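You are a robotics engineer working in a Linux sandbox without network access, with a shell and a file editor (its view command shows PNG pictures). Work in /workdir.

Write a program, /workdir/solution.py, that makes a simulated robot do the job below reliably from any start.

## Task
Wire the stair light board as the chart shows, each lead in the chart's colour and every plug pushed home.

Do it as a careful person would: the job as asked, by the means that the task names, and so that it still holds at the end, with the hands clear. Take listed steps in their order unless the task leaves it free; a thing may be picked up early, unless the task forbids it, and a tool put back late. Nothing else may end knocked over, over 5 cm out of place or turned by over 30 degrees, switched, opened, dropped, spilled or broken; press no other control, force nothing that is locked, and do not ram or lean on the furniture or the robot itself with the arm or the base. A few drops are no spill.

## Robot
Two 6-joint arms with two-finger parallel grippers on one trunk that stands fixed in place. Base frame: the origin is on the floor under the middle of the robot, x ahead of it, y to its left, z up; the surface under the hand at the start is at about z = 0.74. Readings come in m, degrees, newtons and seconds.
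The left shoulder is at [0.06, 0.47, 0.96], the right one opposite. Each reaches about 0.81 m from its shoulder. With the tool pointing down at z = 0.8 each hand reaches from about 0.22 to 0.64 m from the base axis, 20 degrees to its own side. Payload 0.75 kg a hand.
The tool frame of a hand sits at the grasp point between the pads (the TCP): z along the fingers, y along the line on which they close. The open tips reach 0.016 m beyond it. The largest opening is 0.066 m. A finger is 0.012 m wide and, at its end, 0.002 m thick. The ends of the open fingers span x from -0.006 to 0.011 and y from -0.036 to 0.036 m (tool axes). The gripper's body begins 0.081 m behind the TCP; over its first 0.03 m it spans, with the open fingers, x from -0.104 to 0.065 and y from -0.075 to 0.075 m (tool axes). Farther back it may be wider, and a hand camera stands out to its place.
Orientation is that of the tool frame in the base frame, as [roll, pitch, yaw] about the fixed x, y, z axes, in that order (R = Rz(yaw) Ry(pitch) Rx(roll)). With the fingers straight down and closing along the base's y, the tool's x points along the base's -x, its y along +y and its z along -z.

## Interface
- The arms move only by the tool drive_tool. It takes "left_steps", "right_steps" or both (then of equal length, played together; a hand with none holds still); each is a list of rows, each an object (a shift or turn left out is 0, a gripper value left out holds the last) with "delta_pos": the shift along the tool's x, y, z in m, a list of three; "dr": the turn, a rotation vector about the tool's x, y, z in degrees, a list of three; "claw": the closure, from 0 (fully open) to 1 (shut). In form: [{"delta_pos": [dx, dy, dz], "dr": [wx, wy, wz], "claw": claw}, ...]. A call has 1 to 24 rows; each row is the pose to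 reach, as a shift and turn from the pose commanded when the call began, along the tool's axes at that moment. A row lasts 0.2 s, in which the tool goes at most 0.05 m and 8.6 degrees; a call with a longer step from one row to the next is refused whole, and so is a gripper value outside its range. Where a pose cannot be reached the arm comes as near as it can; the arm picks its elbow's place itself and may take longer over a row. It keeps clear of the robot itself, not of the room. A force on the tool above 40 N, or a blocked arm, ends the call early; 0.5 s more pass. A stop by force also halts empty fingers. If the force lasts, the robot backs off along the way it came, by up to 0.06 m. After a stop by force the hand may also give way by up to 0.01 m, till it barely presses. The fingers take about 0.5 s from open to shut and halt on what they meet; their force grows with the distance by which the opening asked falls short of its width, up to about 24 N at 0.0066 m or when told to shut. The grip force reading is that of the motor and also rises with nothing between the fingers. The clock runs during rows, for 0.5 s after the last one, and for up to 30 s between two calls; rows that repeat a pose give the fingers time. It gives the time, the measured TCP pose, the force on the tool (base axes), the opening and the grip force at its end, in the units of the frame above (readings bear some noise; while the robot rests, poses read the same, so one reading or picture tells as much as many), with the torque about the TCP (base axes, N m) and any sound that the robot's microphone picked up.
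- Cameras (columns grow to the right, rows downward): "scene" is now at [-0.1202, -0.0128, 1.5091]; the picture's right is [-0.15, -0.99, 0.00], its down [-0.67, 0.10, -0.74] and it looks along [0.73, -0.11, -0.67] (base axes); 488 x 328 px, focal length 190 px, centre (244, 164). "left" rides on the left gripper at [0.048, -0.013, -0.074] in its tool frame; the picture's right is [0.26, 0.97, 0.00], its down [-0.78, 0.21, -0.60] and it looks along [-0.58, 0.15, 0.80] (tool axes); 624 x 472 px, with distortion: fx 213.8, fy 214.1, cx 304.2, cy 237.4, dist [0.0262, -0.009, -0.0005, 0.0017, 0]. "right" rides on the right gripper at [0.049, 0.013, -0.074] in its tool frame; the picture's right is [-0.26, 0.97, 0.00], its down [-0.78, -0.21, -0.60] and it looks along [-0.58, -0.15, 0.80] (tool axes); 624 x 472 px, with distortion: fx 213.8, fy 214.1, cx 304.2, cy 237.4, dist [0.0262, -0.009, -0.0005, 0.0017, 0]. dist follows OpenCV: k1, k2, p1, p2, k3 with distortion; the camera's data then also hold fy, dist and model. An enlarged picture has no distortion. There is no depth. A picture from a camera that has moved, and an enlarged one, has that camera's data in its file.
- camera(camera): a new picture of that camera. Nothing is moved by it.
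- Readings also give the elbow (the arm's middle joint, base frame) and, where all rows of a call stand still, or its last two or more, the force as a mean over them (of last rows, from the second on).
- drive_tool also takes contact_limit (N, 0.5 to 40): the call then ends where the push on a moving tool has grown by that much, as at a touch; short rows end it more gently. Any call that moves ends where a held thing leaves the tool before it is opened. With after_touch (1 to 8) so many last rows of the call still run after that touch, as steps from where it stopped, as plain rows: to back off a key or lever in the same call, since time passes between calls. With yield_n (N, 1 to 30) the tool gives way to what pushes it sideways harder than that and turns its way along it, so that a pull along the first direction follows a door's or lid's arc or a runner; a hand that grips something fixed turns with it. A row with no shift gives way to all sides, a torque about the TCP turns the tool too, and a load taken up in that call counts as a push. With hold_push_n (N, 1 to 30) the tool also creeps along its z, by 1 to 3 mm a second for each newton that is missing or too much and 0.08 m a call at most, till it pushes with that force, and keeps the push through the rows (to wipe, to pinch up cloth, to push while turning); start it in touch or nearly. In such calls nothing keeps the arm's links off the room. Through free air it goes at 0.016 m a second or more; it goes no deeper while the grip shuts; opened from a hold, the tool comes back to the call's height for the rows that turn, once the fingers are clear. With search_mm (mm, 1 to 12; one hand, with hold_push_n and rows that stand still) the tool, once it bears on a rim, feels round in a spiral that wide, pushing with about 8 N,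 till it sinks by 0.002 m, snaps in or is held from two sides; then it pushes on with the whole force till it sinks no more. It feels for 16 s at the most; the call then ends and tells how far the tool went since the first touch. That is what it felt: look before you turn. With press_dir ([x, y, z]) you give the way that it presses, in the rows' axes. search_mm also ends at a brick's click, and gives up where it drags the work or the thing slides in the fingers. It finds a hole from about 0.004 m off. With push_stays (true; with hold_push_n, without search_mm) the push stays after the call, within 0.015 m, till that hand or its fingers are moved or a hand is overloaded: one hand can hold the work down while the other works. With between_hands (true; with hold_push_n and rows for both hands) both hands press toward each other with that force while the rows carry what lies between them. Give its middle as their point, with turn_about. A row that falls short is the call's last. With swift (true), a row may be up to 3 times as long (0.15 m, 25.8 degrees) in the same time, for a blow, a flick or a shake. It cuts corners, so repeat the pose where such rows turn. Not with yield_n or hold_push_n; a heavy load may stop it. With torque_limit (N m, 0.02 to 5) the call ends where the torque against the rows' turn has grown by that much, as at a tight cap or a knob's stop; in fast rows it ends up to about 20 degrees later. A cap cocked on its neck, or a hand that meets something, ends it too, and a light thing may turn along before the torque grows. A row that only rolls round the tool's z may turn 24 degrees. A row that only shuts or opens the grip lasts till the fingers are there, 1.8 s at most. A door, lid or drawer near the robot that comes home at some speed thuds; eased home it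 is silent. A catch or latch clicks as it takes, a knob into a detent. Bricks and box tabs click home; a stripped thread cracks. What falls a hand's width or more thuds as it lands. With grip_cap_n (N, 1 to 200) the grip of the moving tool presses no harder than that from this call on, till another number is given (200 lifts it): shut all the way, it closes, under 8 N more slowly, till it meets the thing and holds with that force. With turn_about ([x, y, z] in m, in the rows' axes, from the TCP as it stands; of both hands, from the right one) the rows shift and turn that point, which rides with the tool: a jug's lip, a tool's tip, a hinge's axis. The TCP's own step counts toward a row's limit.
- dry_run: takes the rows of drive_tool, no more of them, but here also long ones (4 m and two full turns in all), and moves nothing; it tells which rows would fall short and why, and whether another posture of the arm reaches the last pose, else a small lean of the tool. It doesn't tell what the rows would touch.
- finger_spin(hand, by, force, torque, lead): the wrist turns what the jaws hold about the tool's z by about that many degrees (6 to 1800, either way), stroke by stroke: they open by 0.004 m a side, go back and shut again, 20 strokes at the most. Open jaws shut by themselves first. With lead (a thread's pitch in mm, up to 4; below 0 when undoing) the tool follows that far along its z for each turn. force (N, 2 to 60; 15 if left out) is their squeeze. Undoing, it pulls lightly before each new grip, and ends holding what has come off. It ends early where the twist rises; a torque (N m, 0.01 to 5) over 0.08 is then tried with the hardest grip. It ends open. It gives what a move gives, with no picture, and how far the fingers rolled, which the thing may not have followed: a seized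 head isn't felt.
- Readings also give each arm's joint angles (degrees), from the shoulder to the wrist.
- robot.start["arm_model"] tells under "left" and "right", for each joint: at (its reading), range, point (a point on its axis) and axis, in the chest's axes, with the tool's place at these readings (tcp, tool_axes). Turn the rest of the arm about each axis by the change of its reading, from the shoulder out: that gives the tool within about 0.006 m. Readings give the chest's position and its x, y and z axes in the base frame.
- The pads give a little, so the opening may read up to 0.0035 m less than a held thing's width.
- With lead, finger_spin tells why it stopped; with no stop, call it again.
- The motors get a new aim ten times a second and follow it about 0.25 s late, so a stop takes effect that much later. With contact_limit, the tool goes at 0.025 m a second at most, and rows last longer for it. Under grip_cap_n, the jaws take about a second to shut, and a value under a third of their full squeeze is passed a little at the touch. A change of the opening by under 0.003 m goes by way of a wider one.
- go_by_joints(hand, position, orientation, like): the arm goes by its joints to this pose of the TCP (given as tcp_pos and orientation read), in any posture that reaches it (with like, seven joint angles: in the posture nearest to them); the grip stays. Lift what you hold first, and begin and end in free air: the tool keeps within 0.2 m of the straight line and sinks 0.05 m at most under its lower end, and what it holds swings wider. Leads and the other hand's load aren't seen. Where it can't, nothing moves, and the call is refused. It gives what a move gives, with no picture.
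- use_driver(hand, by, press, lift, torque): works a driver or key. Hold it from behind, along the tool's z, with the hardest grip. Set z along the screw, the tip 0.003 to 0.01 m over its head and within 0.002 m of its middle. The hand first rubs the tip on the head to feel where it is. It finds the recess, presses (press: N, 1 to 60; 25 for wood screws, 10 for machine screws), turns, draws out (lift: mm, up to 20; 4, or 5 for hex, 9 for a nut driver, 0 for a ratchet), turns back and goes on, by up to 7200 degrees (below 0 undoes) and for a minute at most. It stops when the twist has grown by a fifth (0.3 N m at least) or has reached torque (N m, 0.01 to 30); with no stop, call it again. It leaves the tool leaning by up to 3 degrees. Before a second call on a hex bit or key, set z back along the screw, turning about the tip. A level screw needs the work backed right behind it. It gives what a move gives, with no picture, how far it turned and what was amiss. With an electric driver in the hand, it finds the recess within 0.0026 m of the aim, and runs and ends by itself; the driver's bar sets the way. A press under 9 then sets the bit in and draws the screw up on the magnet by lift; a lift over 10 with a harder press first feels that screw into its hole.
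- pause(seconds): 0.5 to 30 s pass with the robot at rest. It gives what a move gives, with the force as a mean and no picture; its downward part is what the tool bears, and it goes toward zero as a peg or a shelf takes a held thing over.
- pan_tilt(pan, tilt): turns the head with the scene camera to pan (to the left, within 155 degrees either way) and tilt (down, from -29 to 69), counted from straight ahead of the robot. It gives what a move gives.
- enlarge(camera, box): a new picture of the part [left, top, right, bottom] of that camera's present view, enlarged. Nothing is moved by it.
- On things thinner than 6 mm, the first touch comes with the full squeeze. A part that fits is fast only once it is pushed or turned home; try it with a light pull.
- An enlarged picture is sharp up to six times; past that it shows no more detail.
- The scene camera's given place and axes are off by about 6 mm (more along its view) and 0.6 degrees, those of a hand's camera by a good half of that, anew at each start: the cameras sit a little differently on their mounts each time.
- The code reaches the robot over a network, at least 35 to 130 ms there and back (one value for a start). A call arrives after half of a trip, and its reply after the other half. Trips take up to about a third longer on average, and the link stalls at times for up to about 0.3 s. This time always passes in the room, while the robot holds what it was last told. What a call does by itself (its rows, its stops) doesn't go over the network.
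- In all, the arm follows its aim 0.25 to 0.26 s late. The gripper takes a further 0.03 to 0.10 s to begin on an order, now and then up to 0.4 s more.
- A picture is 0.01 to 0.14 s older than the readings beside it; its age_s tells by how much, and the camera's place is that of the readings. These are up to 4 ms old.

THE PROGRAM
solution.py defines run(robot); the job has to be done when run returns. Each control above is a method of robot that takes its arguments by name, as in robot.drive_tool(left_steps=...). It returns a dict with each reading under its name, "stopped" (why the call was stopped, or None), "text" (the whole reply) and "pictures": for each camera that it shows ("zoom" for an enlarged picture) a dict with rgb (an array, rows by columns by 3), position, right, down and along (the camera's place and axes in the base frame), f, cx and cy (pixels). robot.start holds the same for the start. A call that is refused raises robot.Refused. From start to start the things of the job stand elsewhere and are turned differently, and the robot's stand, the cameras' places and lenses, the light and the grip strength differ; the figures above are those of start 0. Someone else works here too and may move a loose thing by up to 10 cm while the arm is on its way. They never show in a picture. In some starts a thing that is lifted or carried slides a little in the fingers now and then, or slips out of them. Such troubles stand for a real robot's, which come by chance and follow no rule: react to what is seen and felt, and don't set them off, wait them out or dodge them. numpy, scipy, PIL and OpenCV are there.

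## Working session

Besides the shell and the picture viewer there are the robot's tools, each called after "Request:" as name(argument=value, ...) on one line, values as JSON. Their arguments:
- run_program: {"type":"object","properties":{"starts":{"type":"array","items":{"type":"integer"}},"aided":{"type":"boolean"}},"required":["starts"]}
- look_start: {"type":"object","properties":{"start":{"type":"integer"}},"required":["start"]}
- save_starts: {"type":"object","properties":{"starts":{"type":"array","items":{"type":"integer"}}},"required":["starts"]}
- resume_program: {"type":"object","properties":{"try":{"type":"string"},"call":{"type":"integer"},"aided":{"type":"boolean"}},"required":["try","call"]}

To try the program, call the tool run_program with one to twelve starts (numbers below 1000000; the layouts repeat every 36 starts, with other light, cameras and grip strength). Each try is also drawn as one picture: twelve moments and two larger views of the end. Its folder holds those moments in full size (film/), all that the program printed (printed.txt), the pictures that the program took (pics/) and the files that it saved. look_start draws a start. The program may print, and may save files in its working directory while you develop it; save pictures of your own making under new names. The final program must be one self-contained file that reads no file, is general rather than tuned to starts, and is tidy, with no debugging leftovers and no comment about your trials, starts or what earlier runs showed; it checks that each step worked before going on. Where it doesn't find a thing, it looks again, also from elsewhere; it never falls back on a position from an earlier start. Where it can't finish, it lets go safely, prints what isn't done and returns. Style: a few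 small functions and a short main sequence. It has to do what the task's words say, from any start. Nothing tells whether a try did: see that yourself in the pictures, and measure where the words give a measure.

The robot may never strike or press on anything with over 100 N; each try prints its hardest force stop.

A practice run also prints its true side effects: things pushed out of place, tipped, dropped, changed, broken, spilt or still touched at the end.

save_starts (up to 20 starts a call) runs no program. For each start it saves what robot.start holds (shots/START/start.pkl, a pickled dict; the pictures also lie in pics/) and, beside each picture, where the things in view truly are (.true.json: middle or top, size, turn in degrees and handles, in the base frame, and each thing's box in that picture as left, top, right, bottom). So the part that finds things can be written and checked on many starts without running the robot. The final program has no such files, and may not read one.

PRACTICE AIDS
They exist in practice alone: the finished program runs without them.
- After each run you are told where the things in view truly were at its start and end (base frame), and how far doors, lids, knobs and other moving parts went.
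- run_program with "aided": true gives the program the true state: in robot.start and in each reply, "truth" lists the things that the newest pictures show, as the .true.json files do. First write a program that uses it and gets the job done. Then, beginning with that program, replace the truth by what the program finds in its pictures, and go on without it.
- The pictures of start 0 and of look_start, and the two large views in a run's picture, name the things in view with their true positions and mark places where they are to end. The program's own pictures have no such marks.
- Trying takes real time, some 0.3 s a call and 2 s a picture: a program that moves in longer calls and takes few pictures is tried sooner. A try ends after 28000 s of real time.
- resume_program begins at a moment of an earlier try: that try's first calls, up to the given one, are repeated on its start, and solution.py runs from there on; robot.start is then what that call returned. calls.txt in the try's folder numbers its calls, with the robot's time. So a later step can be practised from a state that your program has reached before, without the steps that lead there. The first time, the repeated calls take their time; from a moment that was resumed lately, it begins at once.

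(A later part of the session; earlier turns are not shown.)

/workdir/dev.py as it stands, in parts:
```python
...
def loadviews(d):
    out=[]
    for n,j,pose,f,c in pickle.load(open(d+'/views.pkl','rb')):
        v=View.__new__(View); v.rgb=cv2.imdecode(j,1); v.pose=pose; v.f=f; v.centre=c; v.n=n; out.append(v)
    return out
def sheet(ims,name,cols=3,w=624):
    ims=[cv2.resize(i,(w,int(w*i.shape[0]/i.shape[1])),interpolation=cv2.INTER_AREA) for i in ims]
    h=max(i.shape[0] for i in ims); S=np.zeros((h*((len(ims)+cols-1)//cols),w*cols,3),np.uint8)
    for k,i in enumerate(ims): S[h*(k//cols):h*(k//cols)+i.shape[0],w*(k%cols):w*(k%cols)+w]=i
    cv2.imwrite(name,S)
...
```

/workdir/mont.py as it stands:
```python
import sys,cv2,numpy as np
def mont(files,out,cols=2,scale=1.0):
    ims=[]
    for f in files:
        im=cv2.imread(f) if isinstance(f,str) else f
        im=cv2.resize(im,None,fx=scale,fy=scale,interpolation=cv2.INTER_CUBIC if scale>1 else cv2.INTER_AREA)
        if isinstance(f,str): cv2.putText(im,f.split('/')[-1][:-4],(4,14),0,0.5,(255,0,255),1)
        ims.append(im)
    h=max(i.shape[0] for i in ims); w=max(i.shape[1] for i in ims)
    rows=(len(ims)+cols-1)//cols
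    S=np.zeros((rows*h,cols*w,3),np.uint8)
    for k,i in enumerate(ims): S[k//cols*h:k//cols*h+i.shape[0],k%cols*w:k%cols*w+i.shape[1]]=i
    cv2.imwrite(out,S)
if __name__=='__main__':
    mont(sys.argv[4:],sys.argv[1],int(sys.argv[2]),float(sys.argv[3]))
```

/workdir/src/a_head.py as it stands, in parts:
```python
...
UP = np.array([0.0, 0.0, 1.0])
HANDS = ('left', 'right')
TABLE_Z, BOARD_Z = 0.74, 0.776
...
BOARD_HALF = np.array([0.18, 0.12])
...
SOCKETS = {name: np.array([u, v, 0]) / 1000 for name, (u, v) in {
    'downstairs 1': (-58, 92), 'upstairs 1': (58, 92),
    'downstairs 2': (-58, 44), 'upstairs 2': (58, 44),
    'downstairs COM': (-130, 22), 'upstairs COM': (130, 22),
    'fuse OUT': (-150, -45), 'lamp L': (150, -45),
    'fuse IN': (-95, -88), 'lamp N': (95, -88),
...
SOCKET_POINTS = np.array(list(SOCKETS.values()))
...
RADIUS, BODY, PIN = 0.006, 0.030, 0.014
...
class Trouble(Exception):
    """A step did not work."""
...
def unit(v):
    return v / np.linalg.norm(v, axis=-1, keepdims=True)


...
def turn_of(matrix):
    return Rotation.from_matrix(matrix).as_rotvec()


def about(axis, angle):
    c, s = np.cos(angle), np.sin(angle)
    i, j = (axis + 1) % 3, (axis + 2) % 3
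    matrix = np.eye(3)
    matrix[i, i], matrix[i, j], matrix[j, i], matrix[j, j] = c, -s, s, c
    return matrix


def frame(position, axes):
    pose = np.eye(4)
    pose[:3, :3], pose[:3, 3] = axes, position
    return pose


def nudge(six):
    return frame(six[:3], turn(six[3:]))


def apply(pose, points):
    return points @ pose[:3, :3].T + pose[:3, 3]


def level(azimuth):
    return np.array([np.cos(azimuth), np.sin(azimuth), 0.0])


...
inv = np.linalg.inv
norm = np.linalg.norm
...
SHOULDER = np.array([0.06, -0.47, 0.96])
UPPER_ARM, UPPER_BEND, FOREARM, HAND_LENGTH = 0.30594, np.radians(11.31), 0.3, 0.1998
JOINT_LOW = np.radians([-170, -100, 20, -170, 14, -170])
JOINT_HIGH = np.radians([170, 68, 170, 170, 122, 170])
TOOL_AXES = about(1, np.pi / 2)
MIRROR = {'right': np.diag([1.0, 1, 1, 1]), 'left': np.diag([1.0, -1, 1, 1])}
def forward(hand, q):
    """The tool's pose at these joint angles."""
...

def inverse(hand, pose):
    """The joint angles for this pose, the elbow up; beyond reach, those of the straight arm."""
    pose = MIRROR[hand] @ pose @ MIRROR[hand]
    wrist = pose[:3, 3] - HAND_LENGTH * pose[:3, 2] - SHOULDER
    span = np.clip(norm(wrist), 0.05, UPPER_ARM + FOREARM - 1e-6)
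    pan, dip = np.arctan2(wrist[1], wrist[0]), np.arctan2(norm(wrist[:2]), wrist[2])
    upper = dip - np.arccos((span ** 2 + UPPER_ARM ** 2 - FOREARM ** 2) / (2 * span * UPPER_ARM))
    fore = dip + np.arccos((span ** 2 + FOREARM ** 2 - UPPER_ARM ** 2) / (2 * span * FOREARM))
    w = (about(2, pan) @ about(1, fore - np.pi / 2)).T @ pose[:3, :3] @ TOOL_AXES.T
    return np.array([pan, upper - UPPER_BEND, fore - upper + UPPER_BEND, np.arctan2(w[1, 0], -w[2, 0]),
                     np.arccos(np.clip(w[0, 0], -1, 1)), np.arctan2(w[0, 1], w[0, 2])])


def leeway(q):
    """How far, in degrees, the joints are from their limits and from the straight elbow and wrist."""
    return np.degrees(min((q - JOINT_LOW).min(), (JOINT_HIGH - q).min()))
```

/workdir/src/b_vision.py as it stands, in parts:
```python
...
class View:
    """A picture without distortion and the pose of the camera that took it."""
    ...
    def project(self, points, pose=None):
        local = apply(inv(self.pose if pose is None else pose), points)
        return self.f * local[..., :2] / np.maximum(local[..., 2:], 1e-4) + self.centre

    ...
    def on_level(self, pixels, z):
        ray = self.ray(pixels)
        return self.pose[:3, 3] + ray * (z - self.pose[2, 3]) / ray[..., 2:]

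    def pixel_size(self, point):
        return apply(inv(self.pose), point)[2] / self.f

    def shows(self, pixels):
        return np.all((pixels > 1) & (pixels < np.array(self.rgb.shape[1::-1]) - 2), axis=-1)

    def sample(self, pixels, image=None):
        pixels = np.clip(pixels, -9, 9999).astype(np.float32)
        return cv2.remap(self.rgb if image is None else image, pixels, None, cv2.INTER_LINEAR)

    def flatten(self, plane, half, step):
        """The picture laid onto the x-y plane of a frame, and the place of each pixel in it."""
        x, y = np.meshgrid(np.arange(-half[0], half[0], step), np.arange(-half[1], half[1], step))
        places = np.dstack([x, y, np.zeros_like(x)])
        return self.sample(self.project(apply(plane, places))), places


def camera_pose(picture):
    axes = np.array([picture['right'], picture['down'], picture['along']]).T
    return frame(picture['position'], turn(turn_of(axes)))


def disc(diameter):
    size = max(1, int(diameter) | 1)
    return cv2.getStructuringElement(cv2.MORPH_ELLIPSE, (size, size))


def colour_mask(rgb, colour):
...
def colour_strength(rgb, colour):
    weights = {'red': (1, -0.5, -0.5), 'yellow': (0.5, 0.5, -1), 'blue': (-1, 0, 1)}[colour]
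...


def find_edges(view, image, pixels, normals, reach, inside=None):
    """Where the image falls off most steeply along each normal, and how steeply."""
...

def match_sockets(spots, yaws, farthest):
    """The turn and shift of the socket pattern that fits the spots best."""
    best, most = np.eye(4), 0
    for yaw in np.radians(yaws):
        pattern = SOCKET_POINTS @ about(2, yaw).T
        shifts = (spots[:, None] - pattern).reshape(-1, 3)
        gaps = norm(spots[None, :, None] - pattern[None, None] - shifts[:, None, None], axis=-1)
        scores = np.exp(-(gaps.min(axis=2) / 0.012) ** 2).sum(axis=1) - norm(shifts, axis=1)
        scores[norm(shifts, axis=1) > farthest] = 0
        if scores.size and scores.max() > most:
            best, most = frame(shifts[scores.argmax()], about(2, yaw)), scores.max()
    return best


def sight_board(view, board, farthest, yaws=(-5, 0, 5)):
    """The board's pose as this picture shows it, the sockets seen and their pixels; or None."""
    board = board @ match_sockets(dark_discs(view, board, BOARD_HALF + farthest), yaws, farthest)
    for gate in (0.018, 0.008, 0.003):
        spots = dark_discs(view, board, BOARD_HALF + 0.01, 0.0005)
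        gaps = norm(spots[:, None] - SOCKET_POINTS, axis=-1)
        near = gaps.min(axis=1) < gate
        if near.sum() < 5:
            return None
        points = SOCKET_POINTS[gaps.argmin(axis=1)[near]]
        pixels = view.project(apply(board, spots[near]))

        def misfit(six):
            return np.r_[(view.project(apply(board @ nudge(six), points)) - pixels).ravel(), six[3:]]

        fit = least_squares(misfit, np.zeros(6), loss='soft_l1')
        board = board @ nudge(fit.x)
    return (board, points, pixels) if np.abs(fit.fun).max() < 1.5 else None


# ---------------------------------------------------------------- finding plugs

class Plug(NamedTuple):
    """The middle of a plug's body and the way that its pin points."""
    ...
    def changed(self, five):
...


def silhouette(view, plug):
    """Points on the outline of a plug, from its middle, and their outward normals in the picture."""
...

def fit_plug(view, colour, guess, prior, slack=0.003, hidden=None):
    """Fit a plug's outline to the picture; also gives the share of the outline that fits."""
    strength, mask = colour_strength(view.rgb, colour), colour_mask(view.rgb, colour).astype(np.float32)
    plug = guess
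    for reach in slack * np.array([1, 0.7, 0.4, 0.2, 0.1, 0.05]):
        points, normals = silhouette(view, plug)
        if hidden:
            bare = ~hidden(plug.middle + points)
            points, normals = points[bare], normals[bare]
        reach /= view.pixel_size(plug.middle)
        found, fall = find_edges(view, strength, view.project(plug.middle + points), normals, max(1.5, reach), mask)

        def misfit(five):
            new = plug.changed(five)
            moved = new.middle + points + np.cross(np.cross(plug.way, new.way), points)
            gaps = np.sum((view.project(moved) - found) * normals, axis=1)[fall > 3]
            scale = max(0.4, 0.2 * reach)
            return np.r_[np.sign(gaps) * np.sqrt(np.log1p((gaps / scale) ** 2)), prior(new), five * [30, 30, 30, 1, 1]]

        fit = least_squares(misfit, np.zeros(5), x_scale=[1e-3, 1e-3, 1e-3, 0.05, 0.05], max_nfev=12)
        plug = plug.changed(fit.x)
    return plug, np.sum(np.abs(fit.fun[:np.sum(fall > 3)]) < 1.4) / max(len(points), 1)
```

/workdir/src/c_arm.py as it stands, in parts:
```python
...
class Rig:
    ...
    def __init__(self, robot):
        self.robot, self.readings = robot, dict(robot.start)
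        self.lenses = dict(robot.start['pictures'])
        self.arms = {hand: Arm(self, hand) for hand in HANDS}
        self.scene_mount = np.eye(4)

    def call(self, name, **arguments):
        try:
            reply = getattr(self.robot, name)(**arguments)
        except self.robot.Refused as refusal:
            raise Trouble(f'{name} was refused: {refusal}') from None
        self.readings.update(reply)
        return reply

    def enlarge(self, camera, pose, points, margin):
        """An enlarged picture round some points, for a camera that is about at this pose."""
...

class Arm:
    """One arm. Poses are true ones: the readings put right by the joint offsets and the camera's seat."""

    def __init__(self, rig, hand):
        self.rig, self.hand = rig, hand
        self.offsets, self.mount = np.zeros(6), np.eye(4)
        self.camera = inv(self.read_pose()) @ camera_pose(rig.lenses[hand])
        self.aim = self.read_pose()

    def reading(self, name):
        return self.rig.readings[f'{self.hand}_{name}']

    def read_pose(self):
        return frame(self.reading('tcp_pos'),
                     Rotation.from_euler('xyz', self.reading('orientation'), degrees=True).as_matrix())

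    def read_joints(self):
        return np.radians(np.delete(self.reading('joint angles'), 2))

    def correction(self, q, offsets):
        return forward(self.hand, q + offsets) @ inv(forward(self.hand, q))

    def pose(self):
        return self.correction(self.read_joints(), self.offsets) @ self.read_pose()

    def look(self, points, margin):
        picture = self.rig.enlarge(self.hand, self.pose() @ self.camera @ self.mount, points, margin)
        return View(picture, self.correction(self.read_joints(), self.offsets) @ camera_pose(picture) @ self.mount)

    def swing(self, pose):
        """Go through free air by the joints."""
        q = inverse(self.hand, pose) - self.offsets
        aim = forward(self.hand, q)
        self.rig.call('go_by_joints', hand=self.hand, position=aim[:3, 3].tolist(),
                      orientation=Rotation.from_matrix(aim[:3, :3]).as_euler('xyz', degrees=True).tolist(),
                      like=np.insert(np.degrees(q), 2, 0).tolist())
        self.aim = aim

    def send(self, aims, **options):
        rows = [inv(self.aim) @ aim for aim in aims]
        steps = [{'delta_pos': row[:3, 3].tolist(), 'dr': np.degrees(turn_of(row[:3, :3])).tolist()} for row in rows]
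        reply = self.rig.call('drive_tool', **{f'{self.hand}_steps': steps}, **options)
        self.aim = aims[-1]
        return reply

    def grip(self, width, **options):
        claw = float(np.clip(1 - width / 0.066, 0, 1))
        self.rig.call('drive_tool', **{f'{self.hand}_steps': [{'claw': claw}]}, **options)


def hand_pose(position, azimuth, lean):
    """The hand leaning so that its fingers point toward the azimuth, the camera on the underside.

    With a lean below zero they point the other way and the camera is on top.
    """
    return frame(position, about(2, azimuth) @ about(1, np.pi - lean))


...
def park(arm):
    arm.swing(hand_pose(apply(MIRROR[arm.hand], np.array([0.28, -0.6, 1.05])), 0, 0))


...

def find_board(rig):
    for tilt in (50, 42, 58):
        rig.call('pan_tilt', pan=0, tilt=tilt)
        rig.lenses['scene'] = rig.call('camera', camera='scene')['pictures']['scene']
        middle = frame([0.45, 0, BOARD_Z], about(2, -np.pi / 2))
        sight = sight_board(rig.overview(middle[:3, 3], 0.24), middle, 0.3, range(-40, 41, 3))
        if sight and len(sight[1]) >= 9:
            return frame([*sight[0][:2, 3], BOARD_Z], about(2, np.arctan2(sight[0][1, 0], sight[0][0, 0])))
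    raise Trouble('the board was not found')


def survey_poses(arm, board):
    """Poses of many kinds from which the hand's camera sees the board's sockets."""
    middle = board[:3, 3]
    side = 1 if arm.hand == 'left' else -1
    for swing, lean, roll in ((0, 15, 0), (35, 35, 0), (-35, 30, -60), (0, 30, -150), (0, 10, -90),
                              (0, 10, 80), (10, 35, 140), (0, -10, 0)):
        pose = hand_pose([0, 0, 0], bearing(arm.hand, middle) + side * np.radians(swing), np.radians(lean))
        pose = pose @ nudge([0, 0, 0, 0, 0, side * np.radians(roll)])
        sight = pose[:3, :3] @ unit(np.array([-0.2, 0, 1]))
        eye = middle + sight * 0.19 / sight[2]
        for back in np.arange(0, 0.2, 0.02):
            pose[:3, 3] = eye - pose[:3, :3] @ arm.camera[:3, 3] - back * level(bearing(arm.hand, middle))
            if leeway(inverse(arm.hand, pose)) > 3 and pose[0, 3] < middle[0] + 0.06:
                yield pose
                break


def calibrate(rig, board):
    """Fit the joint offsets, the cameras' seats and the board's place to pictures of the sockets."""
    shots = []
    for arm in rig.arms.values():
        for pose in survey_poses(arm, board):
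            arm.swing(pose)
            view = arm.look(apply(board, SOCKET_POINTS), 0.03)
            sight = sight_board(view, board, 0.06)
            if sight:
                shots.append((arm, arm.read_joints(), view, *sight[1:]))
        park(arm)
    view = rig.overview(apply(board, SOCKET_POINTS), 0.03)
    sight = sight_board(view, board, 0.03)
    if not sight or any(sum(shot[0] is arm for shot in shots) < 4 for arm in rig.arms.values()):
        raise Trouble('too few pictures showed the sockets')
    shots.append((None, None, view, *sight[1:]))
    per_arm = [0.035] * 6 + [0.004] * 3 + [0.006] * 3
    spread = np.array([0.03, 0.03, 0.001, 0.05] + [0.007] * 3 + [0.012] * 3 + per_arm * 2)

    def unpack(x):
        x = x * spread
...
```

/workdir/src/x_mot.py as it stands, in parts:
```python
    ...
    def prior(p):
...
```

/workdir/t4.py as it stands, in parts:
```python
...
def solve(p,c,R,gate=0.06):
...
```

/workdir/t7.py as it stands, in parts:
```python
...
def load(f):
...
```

View /workdir/v/a.png

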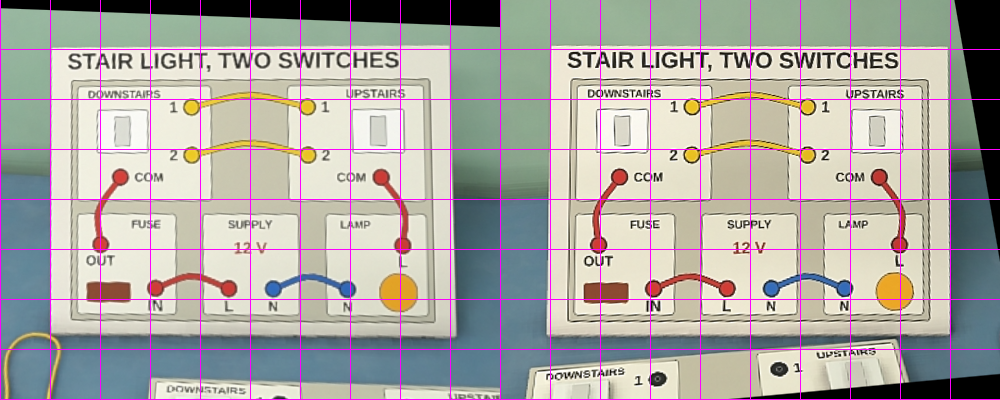

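```bash
cd /workdir; mkdir -p old; cp src/*.py old/; git init -q . 2>/dev/null; python3 - <<'E'
s=open('src/a_head.py').read()
s=s.replace('''JOINT_LOW = np.radians([-170, -100, 20, -170, 14, -170])
JOINT_HIGH = np.radians([170, 68, 170, 170, 122, 170])''','''JOINT_LOW = np.radians([-170, -100, 20, -170, -100, -174])
JOINT_HIGH = np.radians([170, 68, 170, 170, 122, 174])''')
i=s.index('def inverse(')
s=s[:i]+'''def inverse(hand, pose):
    """The joint angles for this pose, the elbow up; beyond reach, those of the straight arm."""
    pose = MIRROR[hand] @ pose @ MIRROR[hand]
    wrist = pose[:3, 3] - HAND_LENGTH * pose[:3, 2] - SHOULDER
    span = np.clip(norm(wrist), 0.05, UPPER_ARM + FOREARM - 1e-6)
    pan, dip = np.arctan2(wrist[1], wrist[0]), np.arctan2(norm(wrist[:2]), wrist[2])
    upper = dip - np.arccos((span ** 2 + UPPER_ARM ** 2 - FOREARM ** 2) / (2 * span * UPPER_ARM))
    fore = dip + np.arccos((span ** 2 + FOREARM ** 2 - UPPER_ARM ** 2) / (2 * span * FOREARM))
    w = (about(2, pan) @ about(1, fore - np.pi / 2)).T @ pose[:3, :3] @ TOOL_AXES.T
    roll = np.arctan2(np.copysign(1, -w[2, 0]) * w[1, 0], abs(w[2, 0]))
    w = about(0, -roll) @ w
    return np.array([pan, upper - UPPER_BEND, fore - upper + UPPER_BEND,
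                     roll, np.arctan2(-w[2, 0], w[0, 0]), np.arctan2(-w[1, 2], w[1, 1])])


def leeway(q):
    """How far, in degrees, the joints are from their limits and from the straight elbow."""
    return np.degrees(min((q - JOINT_LOW).min(), (JOINT_HIGH - q).min()))


def joint_step(hand, q, now, axes, point, place, weight=0.08):
    """The change of the joints that brings a point of the tool to a place and the tool to these axes."""
    def gap(pose, to_axes, to_place):
        return np.r_[to_place - apply(pose, point), weight * turn_of(to_axes @ pose[:3, :3].T)]

    here = forward(hand, q)
    nearby = [forward(hand, q + 1e-5 * change) for change in np.eye(6)]
    slopes = np.array([gap(here, pose[:3, :3], apply(pose, point)) for pose in nearby]) / 1e-5
    return np.linalg.solve(slopes @ slopes.T + 4e-5 * np.eye(6), slopes @ gap(now, axes, place))


def joints_near(hand, q, axes, point, place):
    """Joint angles near to q that put a point of the tool at a place, with about these axes."""
    for _ in range(12):
        change = joint_step(hand, q, forward(hand, q), axes, point, place, weight=0.03)
        q = np.clip(q + change / max(1, norm(change) / 0.25), JOINT_LOW, JOINT_HIGH)
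    return q
'''
s=s.replace('''def level(azimuth):''','''def shifted(pose, shift):
    return frame(pose[:3, 3] + shift, pose[:3, :3])


def level(azimuth):''')
open('src/a_head.py','w').write(s)

s=open('src/b_vision.py').read()
a=s.index('def sight_board'); b=s.index('# ---------------------------------------------------------------- finding plugs')
s=s[:a]+'''def sight_sockets(view, plane, find_spots, farthest, yaws=(-5, 0, 5)):
    """The pose of the socket pattern as this picture shows it, the sockets seen and their pixels; or None."""
    plane = plane @ match_sockets(find_spots(view, plane, BOARD_HALF + farthest), yaws, farthest)
    for gate in (0.018, 0.008, 0.003):
        spots = find_spots(view, plane, BOARD_HALF + 0.01, 0.0005)
        gaps = norm(spots[:, None] - SOCKET_POINTS, axis=-1)
        near = gaps.min(axis=1) < gate
        if near.sum() < 5:
            return None
        points = SOCKET_POINTS[gaps.argmin(axis=1)[near]]
        pixels = view.project(apply(plane, spots[near]))

        def misfit(six):
            return np.r_[(view.project(apply(plane @ nudge(six), points)) - pixels).ravel(), six[3:]]

        fit = least_squares(misfit, np.zeros(6), loss='soft_l1')
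        plane = plane @ nudge(fit.x)
    return (plane, points, pixels) if np.abs(fit.fun).max() < 1.5 else None


'''+s[b:]
a=s.index('def match_sockets')
s=s[:a]+'''def vivid(rgb):
    return (np.ptp(rgb, axis=-1) > 0.42 * rgb.max(axis=-1)).astype(np.uint8)


def coloured_dots(view, plane, half, step=0.0007):
    """The middles, in the plane's frame, of the dots with which the chart draws its plugs."""
    flat, places = view.flatten(plane, half, step)
    depth = step * cv2.distanceTransform(vivid(flat), cv2.DIST_L2, 5)
    peaks = (depth > 0.0052) & (depth > cv2.dilate(depth, disc(0.016 / step)) - 0.001)
    count, labels, _, middles = cv2.connectedComponentsWithStats(peaks.astype(np.uint8))
    return np.array([places[0, 0] + step * np.array([*middles[n], 0]) for n in range(1, count)
                     if depth[labels == n].max() < 0.0105]).reshape(-1, 3)


'''+s[a:]
a=s.index('def fit_plug')
s=s[:a]+'''def fit_outline(view, image, inside, outline, guess, prior, slack):
    """Fit a round thing's outline to where the image falls off; also gives the share of it that fits."""
    thing = guess
    for reach in slack * np.array([1, 0.7, 0.4, 0.2, 0.1, 0.05]) / view.pixel_size(guess.middle):
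        points, normals = outline(thing)
        found, fall = find_edges(view, image, view.project(thing.middle + points), normals, max(1.5, reach), inside)

        def misfit(five):
            new = thing.changed(five)
            moved = new.middle + points + np.cross(np.cross(thing.way, new.way), points)
            gaps = np.sum((view.project(moved) - found) * normals, axis=1)[fall > 3] / max(0.4, 0.2 * reach)
            return np.r_[np.sign(gaps) * np.sqrt(np.log1p(gaps ** 2)), prior(new), five * [30, 30, 30, 1, 1]]

        fit = least_squares(misfit, np.zeros(5), x_scale=[1e-3, 1e-3, 1e-3, 0.05, 0.05], max_nfev=12)
        thing = thing.changed(fit.x)
    return thing, np.sum(np.abs(fit.fun[:np.sum(fall > 3)]) < 1.4) / len(points)


def fit_plug(view, colour, guess, prior, slack=0.004, tool=None):
    """Fit a plug to the picture; with the tool's pose, leave out what the fingers hide."""
    def outline(plug):
        points, normals = silhouette(view, plug)
        if tool is None:
            return points, normals
        x, y, z = apply(inv(tool), plug.middle + points).T
        bare = (np.abs(y) < 0.0045) | (z > 0.019) | (np.abs(x - 0.0025) > 0.0127 - 0.2 * z)
        return points[bare], normals[bare]

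    inside = colour_mask(view.rgb, colour).astype(np.float32)
    return fit_outline(view, colour_strength(view.rgb, colour), inside, outline, guess, prior, slack)


def fit_socket(view, guess, slack=0.005):
    """The middle of the socket's dark disc near the guess, and the share of its rim that was seen."""
    ring = DISC_RADIUS * np.array([level(angle) for angle in np.linspace(0, 2 * np.pi, 60, endpoint=False)])

    def outline(socket):
        pixels = view.project(socket.middle + ring)
        normals = unit(np.roll(pixels, 1, axis=0) - np.roll(pixels, -1, axis=0))[:, ::-1] * [1, -1]
        return ring, normals * np.sign(np.sum(normals * (pixels - pixels.mean(axis=0)), axis=1))[:, None]

    grey = view.rgb.max(axis=2).astype(np.float32)
    white = np.percentile(view.sample(view.project(guess + 2 * ring)[None], grey), 70)
    socket, share = fit_outline(view, -np.minimum(grey, white), (grey < 0.5 * white).astype(np.float32), outline,
                                Plug(guess, UP), lambda s: [(s.middle[2] - guess[2]) / 0.0005, *s.way[:2] * 500], slack)
    return socket.middle, share
'''
open('src/b_vision.py','w').write(s)

s=open('src/c_arm.py').read()
a=s.index('class Arm:'); b=s.index('def hand_pose')
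s=s[:a]+'''class Arm:
    """One arm. Poses are true ones: the readings put right by the joint offsets and the camera's seat."""

    # How far a joint stays above its command, from weight and friction, while its angle rises or falls.
    LAG_RISING = np.radians([-0.1, 0.55, 0, 0, 0, 0])
    LAG_FALLING = np.radians([0.1, 1.8, 0.5, 0, 0, 0])

    def __init__(self, rig, hand):
        self.rig, self.hand = rig, hand
        self.offsets, self.mount = np.zeros(6), np.eye(4)
        self.camera = inv(self.read_pose()) @ camera_pose(rig.lenses[hand])
        self.command = self.read_joints()
        self.held = None

    def reading(self, name):
        return self.rig.readings[f'{self.hand}_{name}']

    def read_pose(self):
        return frame(self.reading('tcp_pos'),
                     Rotation.from_euler('xyz', self.reading('orientation'), degrees=True).as_matrix())

    def read_joints(self):
        return np.radians(np.delete(self.reading('joint angles'), 2))

    def joints(self):
        return self.read_joints() + self.offsets

    def correction(self, q, offsets):
        return forward(self.hand, q + offsets) @ inv(forward(self.hand, q))

    def pose(self):
        return self.correction(self.read_joints(), self.offsets) @ self.read_pose()

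    def look(self, points, margin):
        picture = self.rig.enlarge(self.hand, self.pose() @ self.camera @ self.mount, points, margin)
        return View(picture, self.correction(self.read_joints(), self.offsets) @ camera_pose(picture) @ self.mount)

    def pose_in(self, view):
        return view.pose @ inv(self.camera @ self.mount)

    def swing(self, q):
        """Go through free air by the joints, the way being left to the robot."""
        self.command = q - self.offsets
        aim = forward(self.hand, self.command)
        self.rig.call('go_by_joints', hand=self.hand, position=aim[:3, 3].tolist(),
                      orientation=Rotation.from_matrix(aim[:3, :3]).as_euler('xyz', degrees=True).tolist(),
                      like=np.insert(np.degrees(self.command), 2, 0).tolist())

    def drive(self, commands, pace):
        """Pass through these joint commands, by at most `pace` metres a row."""
        rows = [self.command]
        for command in commands:
            change = command - rows[-1]
            poses = [forward(self.hand, rows[-1] + part * change) for part in np.linspace(0, 1, 9)]
            steps = [inv(a) @ b for a, b in zip(poses, poses[1:])]
            count = 8 * max(max(norm(s[:3, 3]) / pace, norm(turn_of(s[:3, :3])) / 0.13) for s in steps)
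            rows += list(np.linspace(rows[-1], command, int(count) + 2)[1:])
        for first in range(1, len(rows), 24):
            start = inv(forward(self.hand, self.command))
            steps = [start @ forward(self.hand, row) for row in rows[first:first + 24]]
            reply = self.rig.call('drive_tool', **{f'{self.hand}_steps': [
                {'delta_pos': s[:3, 3].tolist(), 'dr': np.degrees(turn_of(s[:3, :3])).tolist()} for s in steps]})
            self.command = rows[first + len(steps) - 1]
            if reply['stopped'] or 'out of reach' in reply['text']:
                self.command = self.read_joints()
                raise Trouble(reply['stopped'] or f'the {self.hand} hand fell short of its aim')

    def travel(self, path, pace=0.035):
        """Pass through these joint angles, the joints' lag allowed for."""
        rising = np.diff([self.joints(), *path], axis=0) > 0
        self.drive(np.array(path) - self.offsets - np.where(rising, self.LAG_RISING, self.LAG_FALLING), pace)

    def steer(self, axes, point, place, touching=False):
        """One correcting step for a point of the tool. In touch, what was missing adds up to a push."""
        change = joint_step(self.hand, self.joints(), self.pose(), axes, point, place)
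        if not touching:
            lag = self.read_joints() - self.command
            slack = np.where(change > 0, np.maximum(lag - self.LAG_RISING, 0), np.minimum(lag - self.LAG_FALLING, 0))
            change[:3] += (slack * (np.abs(change) > 0.0008))[:3]
        self.drive([self.command + change], 0.012)

    def relax(self):
        """Take back a push."""
        self.drive([self.read_joints() - (self.LAG_RISING + self.LAG_FALLING) / 2], 0.02)

    def grip(self, width, force=200):
        self.rig.call('drive_tool', **{f'{self.hand}_steps': [{'claw': 1 - width / 0.066}]}, grip_cap_n=force)


'''+s[b:]
s=s.replace("arm.swing(hand_pose(apply(MIRROR[arm.hand], np.array([0.28, -0.6, 1.05])), 0, 0))","arm.swing(inverse(arm.hand, hand_pose(apply(MIRROR[arm.hand], np.array([0.28, -0.6, 1.05])), 0, 0)))")
s=s.replace("sight_board(rig.overview(middle[:3, 3], 0.24), middle, 0.3,","sight_sockets(rig.overview(middle[:3, 3], 0.24), middle, dark_discs, 0.3,")
s=s.replace("sight_board(view, board, 0.06)","sight_sockets(view, board, dark_discs, 0.06)").replace("sight_board(view, board, 0.03)","sight_sockets(view, board, dark_discs, 0.03)")
s=s.replace('''            if leeway(inverse(arm.hand, pose)) > 3 and pose[0, 3] < middle[0] + 0.06:
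                yield pose''','''            q = inverse(arm.hand, pose)
            if leeway(q) > 3 and abs(q[4]) > 0.3 and pose[0, 3] < middle[0] + 0.06:
                yield q''').replace('''        for pose in survey_poses(arm, board):
            arm.swing(pose)''','''        for q in survey_poses(arm, board):
            arm.swing(q)''')
s=s.replace('''        self.scene_mount = np.eye(4)

''','''        self.scene_mount = np.eye(4)
        self.snapped = False

''',1).replace('''        self.readings.update(reply)
''','''        self.readings.update(reply)
        self.snapped |= 'snap' in str(reply.get('heard'))
''')
open('src/c_arm.py','w').write(s)
E
cat > src/d_scene.py <<'E'

# ---------------------------------------------------------------- the chart

COLOURS = ('red', 'yellow', 'blue')
CHART_CORNERS = np.array([[-0.203, -0.137, 0], [0.203, -0.137, 0], [0.203, 0.157, 0], [-0.203, 0.157, 0]])


class Wire(NamedTuple):
    colour: str
    ends: tuple


def trace_wires(view, chart):
    """The coloured lines of the chart, each with the sockets that it joins."""
    step = 0.0007
    flat, places = view.flatten(chart, BOARD_HALF, step)
    hues = np.argmax([colour_strength(flat, c) / np.sqrt(2 if c == 'blue' else 1.5) for c in COLOURS], axis=0)
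    columns, rows = np.round((SOCKET_POINTS - places[0, 0])[:, :2] / step).astype(int).T
    wires = []
    for number, colour in enumerate(COLOURS):
        drawn = cv2.morphologyEx(vivid(flat) * (hues == number), cv2.MORPH_CLOSE, disc(0.006 / step))
        lines = cv2.connectedComponents(drawn)[1][rows, columns]
        wires += [Wire(colour, tuple(name for name, line in zip(SOCKETS, lines) if line == label))
                  for label in set(lines) - {0}]
    return wires


def read_chart(rig, board):
    """The wires to be laid, the hindmost first, and the corners of the chart's sheet."""
    for behind, margin in itertools.product((0.3, 0.36, 0.24), (0.26, 0.36)):
        middle = np.array([board[0, 3] + behind, board[1, 3], 0.88])
        view = rig.overview(middle, margin)
        for yaw in np.radians([-90, -80, -100, -70, -110]):
            sight = sight_sockets(view, frame(middle, about(2, yaw) @ about(0, 1.12)), coloured_dots, 0.22)
            wires = trace_wires(view, sight[0]) if sight else []
            if len(wires) == len(SOCKETS) // 2 and all(len(wire.ends) == 2 for wire in wires):
                eye = view.pose[:3, 3]
                rays = apply(sight[0], CHART_CORNERS) - eye
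                wires.sort(key=lambda wire: -max(SOCKETS[end][1] for end in wire.ends))
                return wires, eye + rays * (TABLE_Z - eye[2]) / rays[:2, 2].mean()
    raise Trouble('the chart could not be read')


# ---------------------------------------------------------------- the table

# What stands on the board: middle, half size and height, with room to spare over the switches.
SWITCHES = [((-0.13, 0.072), (0.027, 0.024), 0.024), ((0.13, 0.072), (0.027, 0.024), 0.024)]
FUSE, LAMP = ((-0.142, -0.09), (0.023, 0.011), 0.012), ((0.146, -0.088), (0.019, 0.019), 0.018)
STAND_EDGE, STAND_Z = 0.19, 0.835
CELL, MAP_CORNER, MAP_CELLS = 0.002, np.array([-0.1, -0.9]), np.array([600, 900])


def box_corners(middle, half, height):
    return np.array(list(itertools.product(*[(m - h, m + h) for m, h in zip(middle, half)], (0, height))))


def cells(points):
    return np.clip(np.round((points[..., :2] - MAP_CORNER) / CELL).astype(np.int32), 0, MAP_CELLS - 1)


def height_map(solids):
    """The heights over the table of solids, each given by its points, a margin and its top."""
    heights = np.full(MAP_CELLS, TABLE_Z, np.float32)
    for points, margin, top in sorted(solids, key=lambda solid: solid[2]):
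        hull = cv2.convexHull(np.ascontiguousarray(cells(np.array(points))[:, ::-1]))
        cv2.fillConvexPoly(heights, hull, float(top))
        cv2.polylines(heights, [hull], True, float(top), max(1, round(2 * margin / CELL)))
    return heights


def height_at(heights, points):
    return heights[tuple(np.moveaxis(cells(points), -1, 0))]


class Scene:
    """What is known of the table: the board, the chart, the plugs in their sockets and the loose ones."""

    def __init__(self, board, wires, chart):
        self.board, self.wires, self.chart = board, wires, chart
        self.standing, self.home, self.loose = {}, set(), []
        self.setbacks = []

    def socket(self, name):
        return apply(self.board, SOCKETS[name])

    def seated(self, name):
        return Plug(self.socket(name) + BODY / 2 * UP, -UP)

    def floor(self, point):
        on_board = np.all(np.abs(apply(inv(self.board), point)[:2]) < BOARD_HALF)
        return self.board[2, 3] if on_board else TABLE_Z

    def obstacles(self, taken=None, also=()):
        """Two height maps: of what the hand must not touch, and of what it had better keep away from."""
        face = self.board[2, 3]
        hard = [(apply(self.board, box_corners((0, 0), BOARD_HALF, 0)), 0.003, face),
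                (box_corners((STAND_EDGE - 0.2, 0), (0.2, 1), 0), 0.005, STAND_Z)]
        hard += [(apply(self.board, box_corners(*part)), 0.003, face + part[2]) for part in (*SWITCHES, FUSE, LAMP)]
        hard += [(edge, 0.025, edge[0][2] + 0.06) for edge in np.linspace(self.chart[:2], self.chart[:1:-1], 8)]
        plugs = [self.socket(name) for name in (*self.standing, *also)]
        hard += [([place, place], RADIUS + 0.004, face + 0.045) for place in plugs]
        soft = [(points, margin + 0.008, top + 0.008 * (top > face)) for points, margin, top in hard]
        soft += [([place, place], 0.018, face + 0.085) for place in plugs]
        soft += [([self.socket(end) for end in wire.ends], 0.01, face + 0.1)
                 for wire in self.wires if set(wire.ends) <= set(self.standing)]
        lying = [([plug.middle - 0.018 * plug.way, plug.middle + 0.012 * plug.way], RADIUS, plug.middle[2] + RADIUS)
                 for _, plug in self.loose if taken is None or norm(plug.middle - taken.middle) > 0.011]
        return height_map(hard + lying), height_map(soft + lying)

    def lookalikes(self):
        """Coloured things that are no loose plugs, each by the points round it."""
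        return ([self.chart] + [apply(self.board, box_corners(*part)) for part in (FUSE, LAMP)]
                + [self.socket(name) + box_corners((0, 0), (0.007, 0.007), 0.034) for name in self.standing])


def loose_plugs(view, scene, colour):
    """The plugs of a colour that lie in this picture: the thick parts of what has that colour."""
    mask = colour_mask(cv2.resize(view.rgb, None, fx=2, fy=2, interpolation=cv2.INTER_LINEAR), colour)
    for points in scene.lookalikes():
        if apply(inv(view.pose), points)[:, 2].min() > 0.02:
            cv2.fillConvexPoly(mask, cv2.convexHull(np.round(2 * view.project(points)).astype(np.int32)), 0)
    mask = cv2.morphologyEx(mask, cv2.MORPH_CLOSE, disc(3))
    pixels = np.argwhere(mask)[:, ::-1]
    sizes = apply(inv(view.pose), view.on_level(pixels / 2 - 0.25, (TABLE_Z + BOARD_Z) / 2))[:, 2] / view.f / 2
    thick = np.zeros_like(mask)
    thick[mask > 0] = cv2.distanceTransform(mask, cv2.DIST_L2, 5)[mask > 0] * sizes > 0.0042
    count, labels = cv2.connectedComponents(thick)
    plugs = []
    for label in range(1, count):
        pixels = np.argwhere(labels == label)[:, ::-1] / 2 - 0.25
        floor = scene.floor(view.on_level(pixels.mean(axis=0), scene.board[2, 3] + RADIUS))
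        points = view.on_level(pixels, floor + RADIUS)
        middle = points.mean(axis=0)
        way = np.linalg.eigh((points - middle).T @ (points - middle))[1][:, 2]
        ends = view.project(middle + np.array([-1, 1])[:, None, None] * np.linspace(0.019, 0.03, 12)[:, None] * way)
        if 0.012 < np.ptp(points @ way) < 0.04 and view.shows(ends).all():
            behind, before = view.sample(2 * ends + 0.5, mask).mean(axis=1)
            plugs.append(Plug(middle, way if behind >= before else -way))
    return plugs


def shows_plug(view, scene, socket, colour):
    body = view.project(scene.socket(socket) + np.outer(np.linspace(0.006, 0.028, 12), UP))
    return colour_mask(view.sample(body[None]), colour).mean() > 0.5


def survey(rig, scene):
    """Look the table over: has the board moved, do the plugs still stand, and where do loose ones lie?"""
    views = [rig.overview(box_corners((0.5, y), (0.27, 0.27), 0) + TABLE_Z * UP, 0.01)
             for y in scene.board[1, 3] + np.array([0, 0.44, -0.44])]
    sight = sight_sockets(views[0], scene.board, dark_discs, 0.13, range(-21, 22, 3))
    if sight and len(sight[1]) >= 0.7 * (len(SOCKETS) - len(scene.standing)):
        seen = flat_on_table(sight[0], views[0], scene.board[2, 3])
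        if norm(apply(seen, SOCKET_POINTS) - apply(scene.board, SOCKET_POINTS), axis=1).max() > 0.004:
            note('BOARD MOVED', seen[:3, 3])
            scene.board = seen
    scene.standing = {socket: colour for socket, colour in scene.standing.items()
                      if shows_plug(views[0], scene, socket, colour)}
    scene.home &= set(scene.standing)
    scene.loose = []
    for view, colour in itertools.product(views, COLOURS):
        scene.loose += [(colour, plug) for plug in loose_plugs(view, scene, colour)
                        if all(c != colour or norm(p.middle - plug.middle) > 0.011 for c, p in scene.loose)]
E
python3 - <<'E'
s=open('/workdir/src/c_arm.py').read()
s=s.replace('''def find_board(rig):''','''def flat_on_table(plane, view, z):
    """The level pose at this height that looks, in the picture, like the given one."""
    origin, along = view.on_level(view.project(apply(plane, np.array([[0, 0, 0], [0.1, 0, 0]]))), z)
    return frame(origin, about(2, np.arctan2(*(along - origin)[1::-1])))


def find_board(rig):''')
s=s.replace('''        sight = sight_sockets(rig.overview(middle[:3, 3], 0.24), middle, dark_discs, 0.3,''','''        view = rig.overview(middle[:3, 3], 0.24)
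        sight = sight_sockets(view, middle, dark_discs, 0.3,''').replace("return frame([*sight[0][:2, 3], BOARD_Z], about(2, np.arctan2(sight[0][1, 0], sight[0][0, 0])))","return flat_on_table(sight[0], view, BOARD_Z)")
open('/workdir/src/c_arm.py','w').write(s)
E
cat > t9.py <<'E'
exec(open('dev.py').read())
note=print
rng=np.random.default_rng(0)
for h in HANDS:
    for i in range(200):
        q=np.radians(rng.uniform([-60,-20,30,-89,-90,-170],[60,50,120,89,110,170])); assert np.abs(inverse(h,forward(h,q))-q).max()<1e-6
ims=[]
for s in (1,2,3,4):
    P,T=pickle.load(open(f'runs/007_start{s}/survey.pkl','rb')); V={k:View(p,camera_pose(p)) for k,p in P.items()}
    middle=frame([0.45,0,BOARD_Z],about(2,-np.pi/2)); board=flat_on_table(sight_sockets(V['board'],middle,dark_discs,0.3,range(-40,41,3))[0],V['board'],BOARD_Z)
    class R:
        n=0
        def overview(self,*a): self.n+=1; return V['chart']
    t=time.time(); r=R()
    try: wires,chart=read_chart(r,board); print(s,r.n,round(time.time()-t,1),wires if s==3 else len(wires),chart.round(3).tolist())
    except Trouble as e: print(s,e); chart=np.array([[.72,.3,.74],[.72,-.1,.74],[.85,-.1,1],[.85,.3,1]]); wires=[]
    sc=Scene(board,wires,chart)
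    for k in ('L','R'):
        t=time.time(); ps=[p for c in COLOURS for p in loose_plugs(V[k],sc,c)]; im=cv2.resize(V[k].rgb[:,:,::-1],None,fx=2,fy=2)
        for p in ps: a,b=(2*V[k].project(np.array([p.middle,p.tip+0.01*p.way]))+.5).astype(int); cv2.arrowedLine(im,tuple(a),tuple(b),(0,255,0),2)
        ims.append(im)
sheet(ims,'v/a.png',4,440)
# socket radius
VV={v.n:v for v in loadviews('runs/011_start6')}; board=pickle.load(open('runs/009_start6/snap0040.pkl','rb'))['more']['board']; S=apply(board,SOCKETS['downstairs 2'])
V2={v.n:v for v in loadviews('runs/014_start6')}
for R in (0.0082,0.0085,0.0088):
    DISC_RADIUS=R
    print(R,[(((lambda r:(((r[0]-S)*1000).round(1).tolist(),round(r[1],2)))(fit_socket(v,S)))) for v in (VV[17],VV[23],V2[16],V2[20],V2[23])])
E
python3 t9.py
```

```text
1 the chart could not be read
2 1 1.2 6 [[0.589, 0.352, 0.741], [0.584, -0.075, 0.739], [0.738, -0.078, 1.007], [0.744, 0.349, 1.009]]
3 1 1.2 [Wire(colour='yellow', ends=('downstairs 1', 'upstairs 1')), Wire(colour='yellow', ends=('downstairs 2', 'upstairs 2')), Wire(colour='red', ends=('downstairs COM', 'fuse OUT')), Wire(colour='red', ends=('upstairs COM', 'lamp L')), Wire(colour='red', ends=('fuse IN', 'supply L')), Wire(colour='blue', ends=('lamp N', 'supply N'))] [[0.673, 0.233, 0.739], [0.712, -0.192, 0.741], [0.866, -0.176, 1.009], [0.827, 0.249, 1.006]]
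4 1 1.0 6 [[0.637, 0.148, 0.741], [0.593, -0.272, 0.739], [0.744, -0.29, 1.004], [0.788, 0.131, 1.006]]
0.0082 [([-3.1, 2.7, 2.6], np.float64(1.0)), ([-2.8, 2.6, 2.0], np.float64(0.93)), ([-2.1, 1.8, 2.6], np.float64(1.0)), ([-2.3, 1.9, 1.9], np.float64(1.0)), ([-2.5, 1.9, 1.7], np.float64(0.9))]
0.0085 [([-0.9, 0.6, 0.7], np.float64(1.0)), ([-0.6, 0.5, 0.4], np.float64(0.93)), ([-0.4, 0.3, 0.4], np.float64(1.0)), ([-0.6, 0.3, 0.5], np.float64(1.0)), ([-0.7, 0.3, 0.5], np.float64(0.9))]
0.0088 [([1.3, -1.5, -1.2], np.float64(1.0)), ([1.7, -1.7, -1.2], np.float64(0.93)), ([1.3, -1.3, -1.7], np.float64(1.0)), ([1.2, -1.3, -0.9], np.float64(1.0)), ([1.1, -1.2, -0.8], np.float64(0.9))]
```

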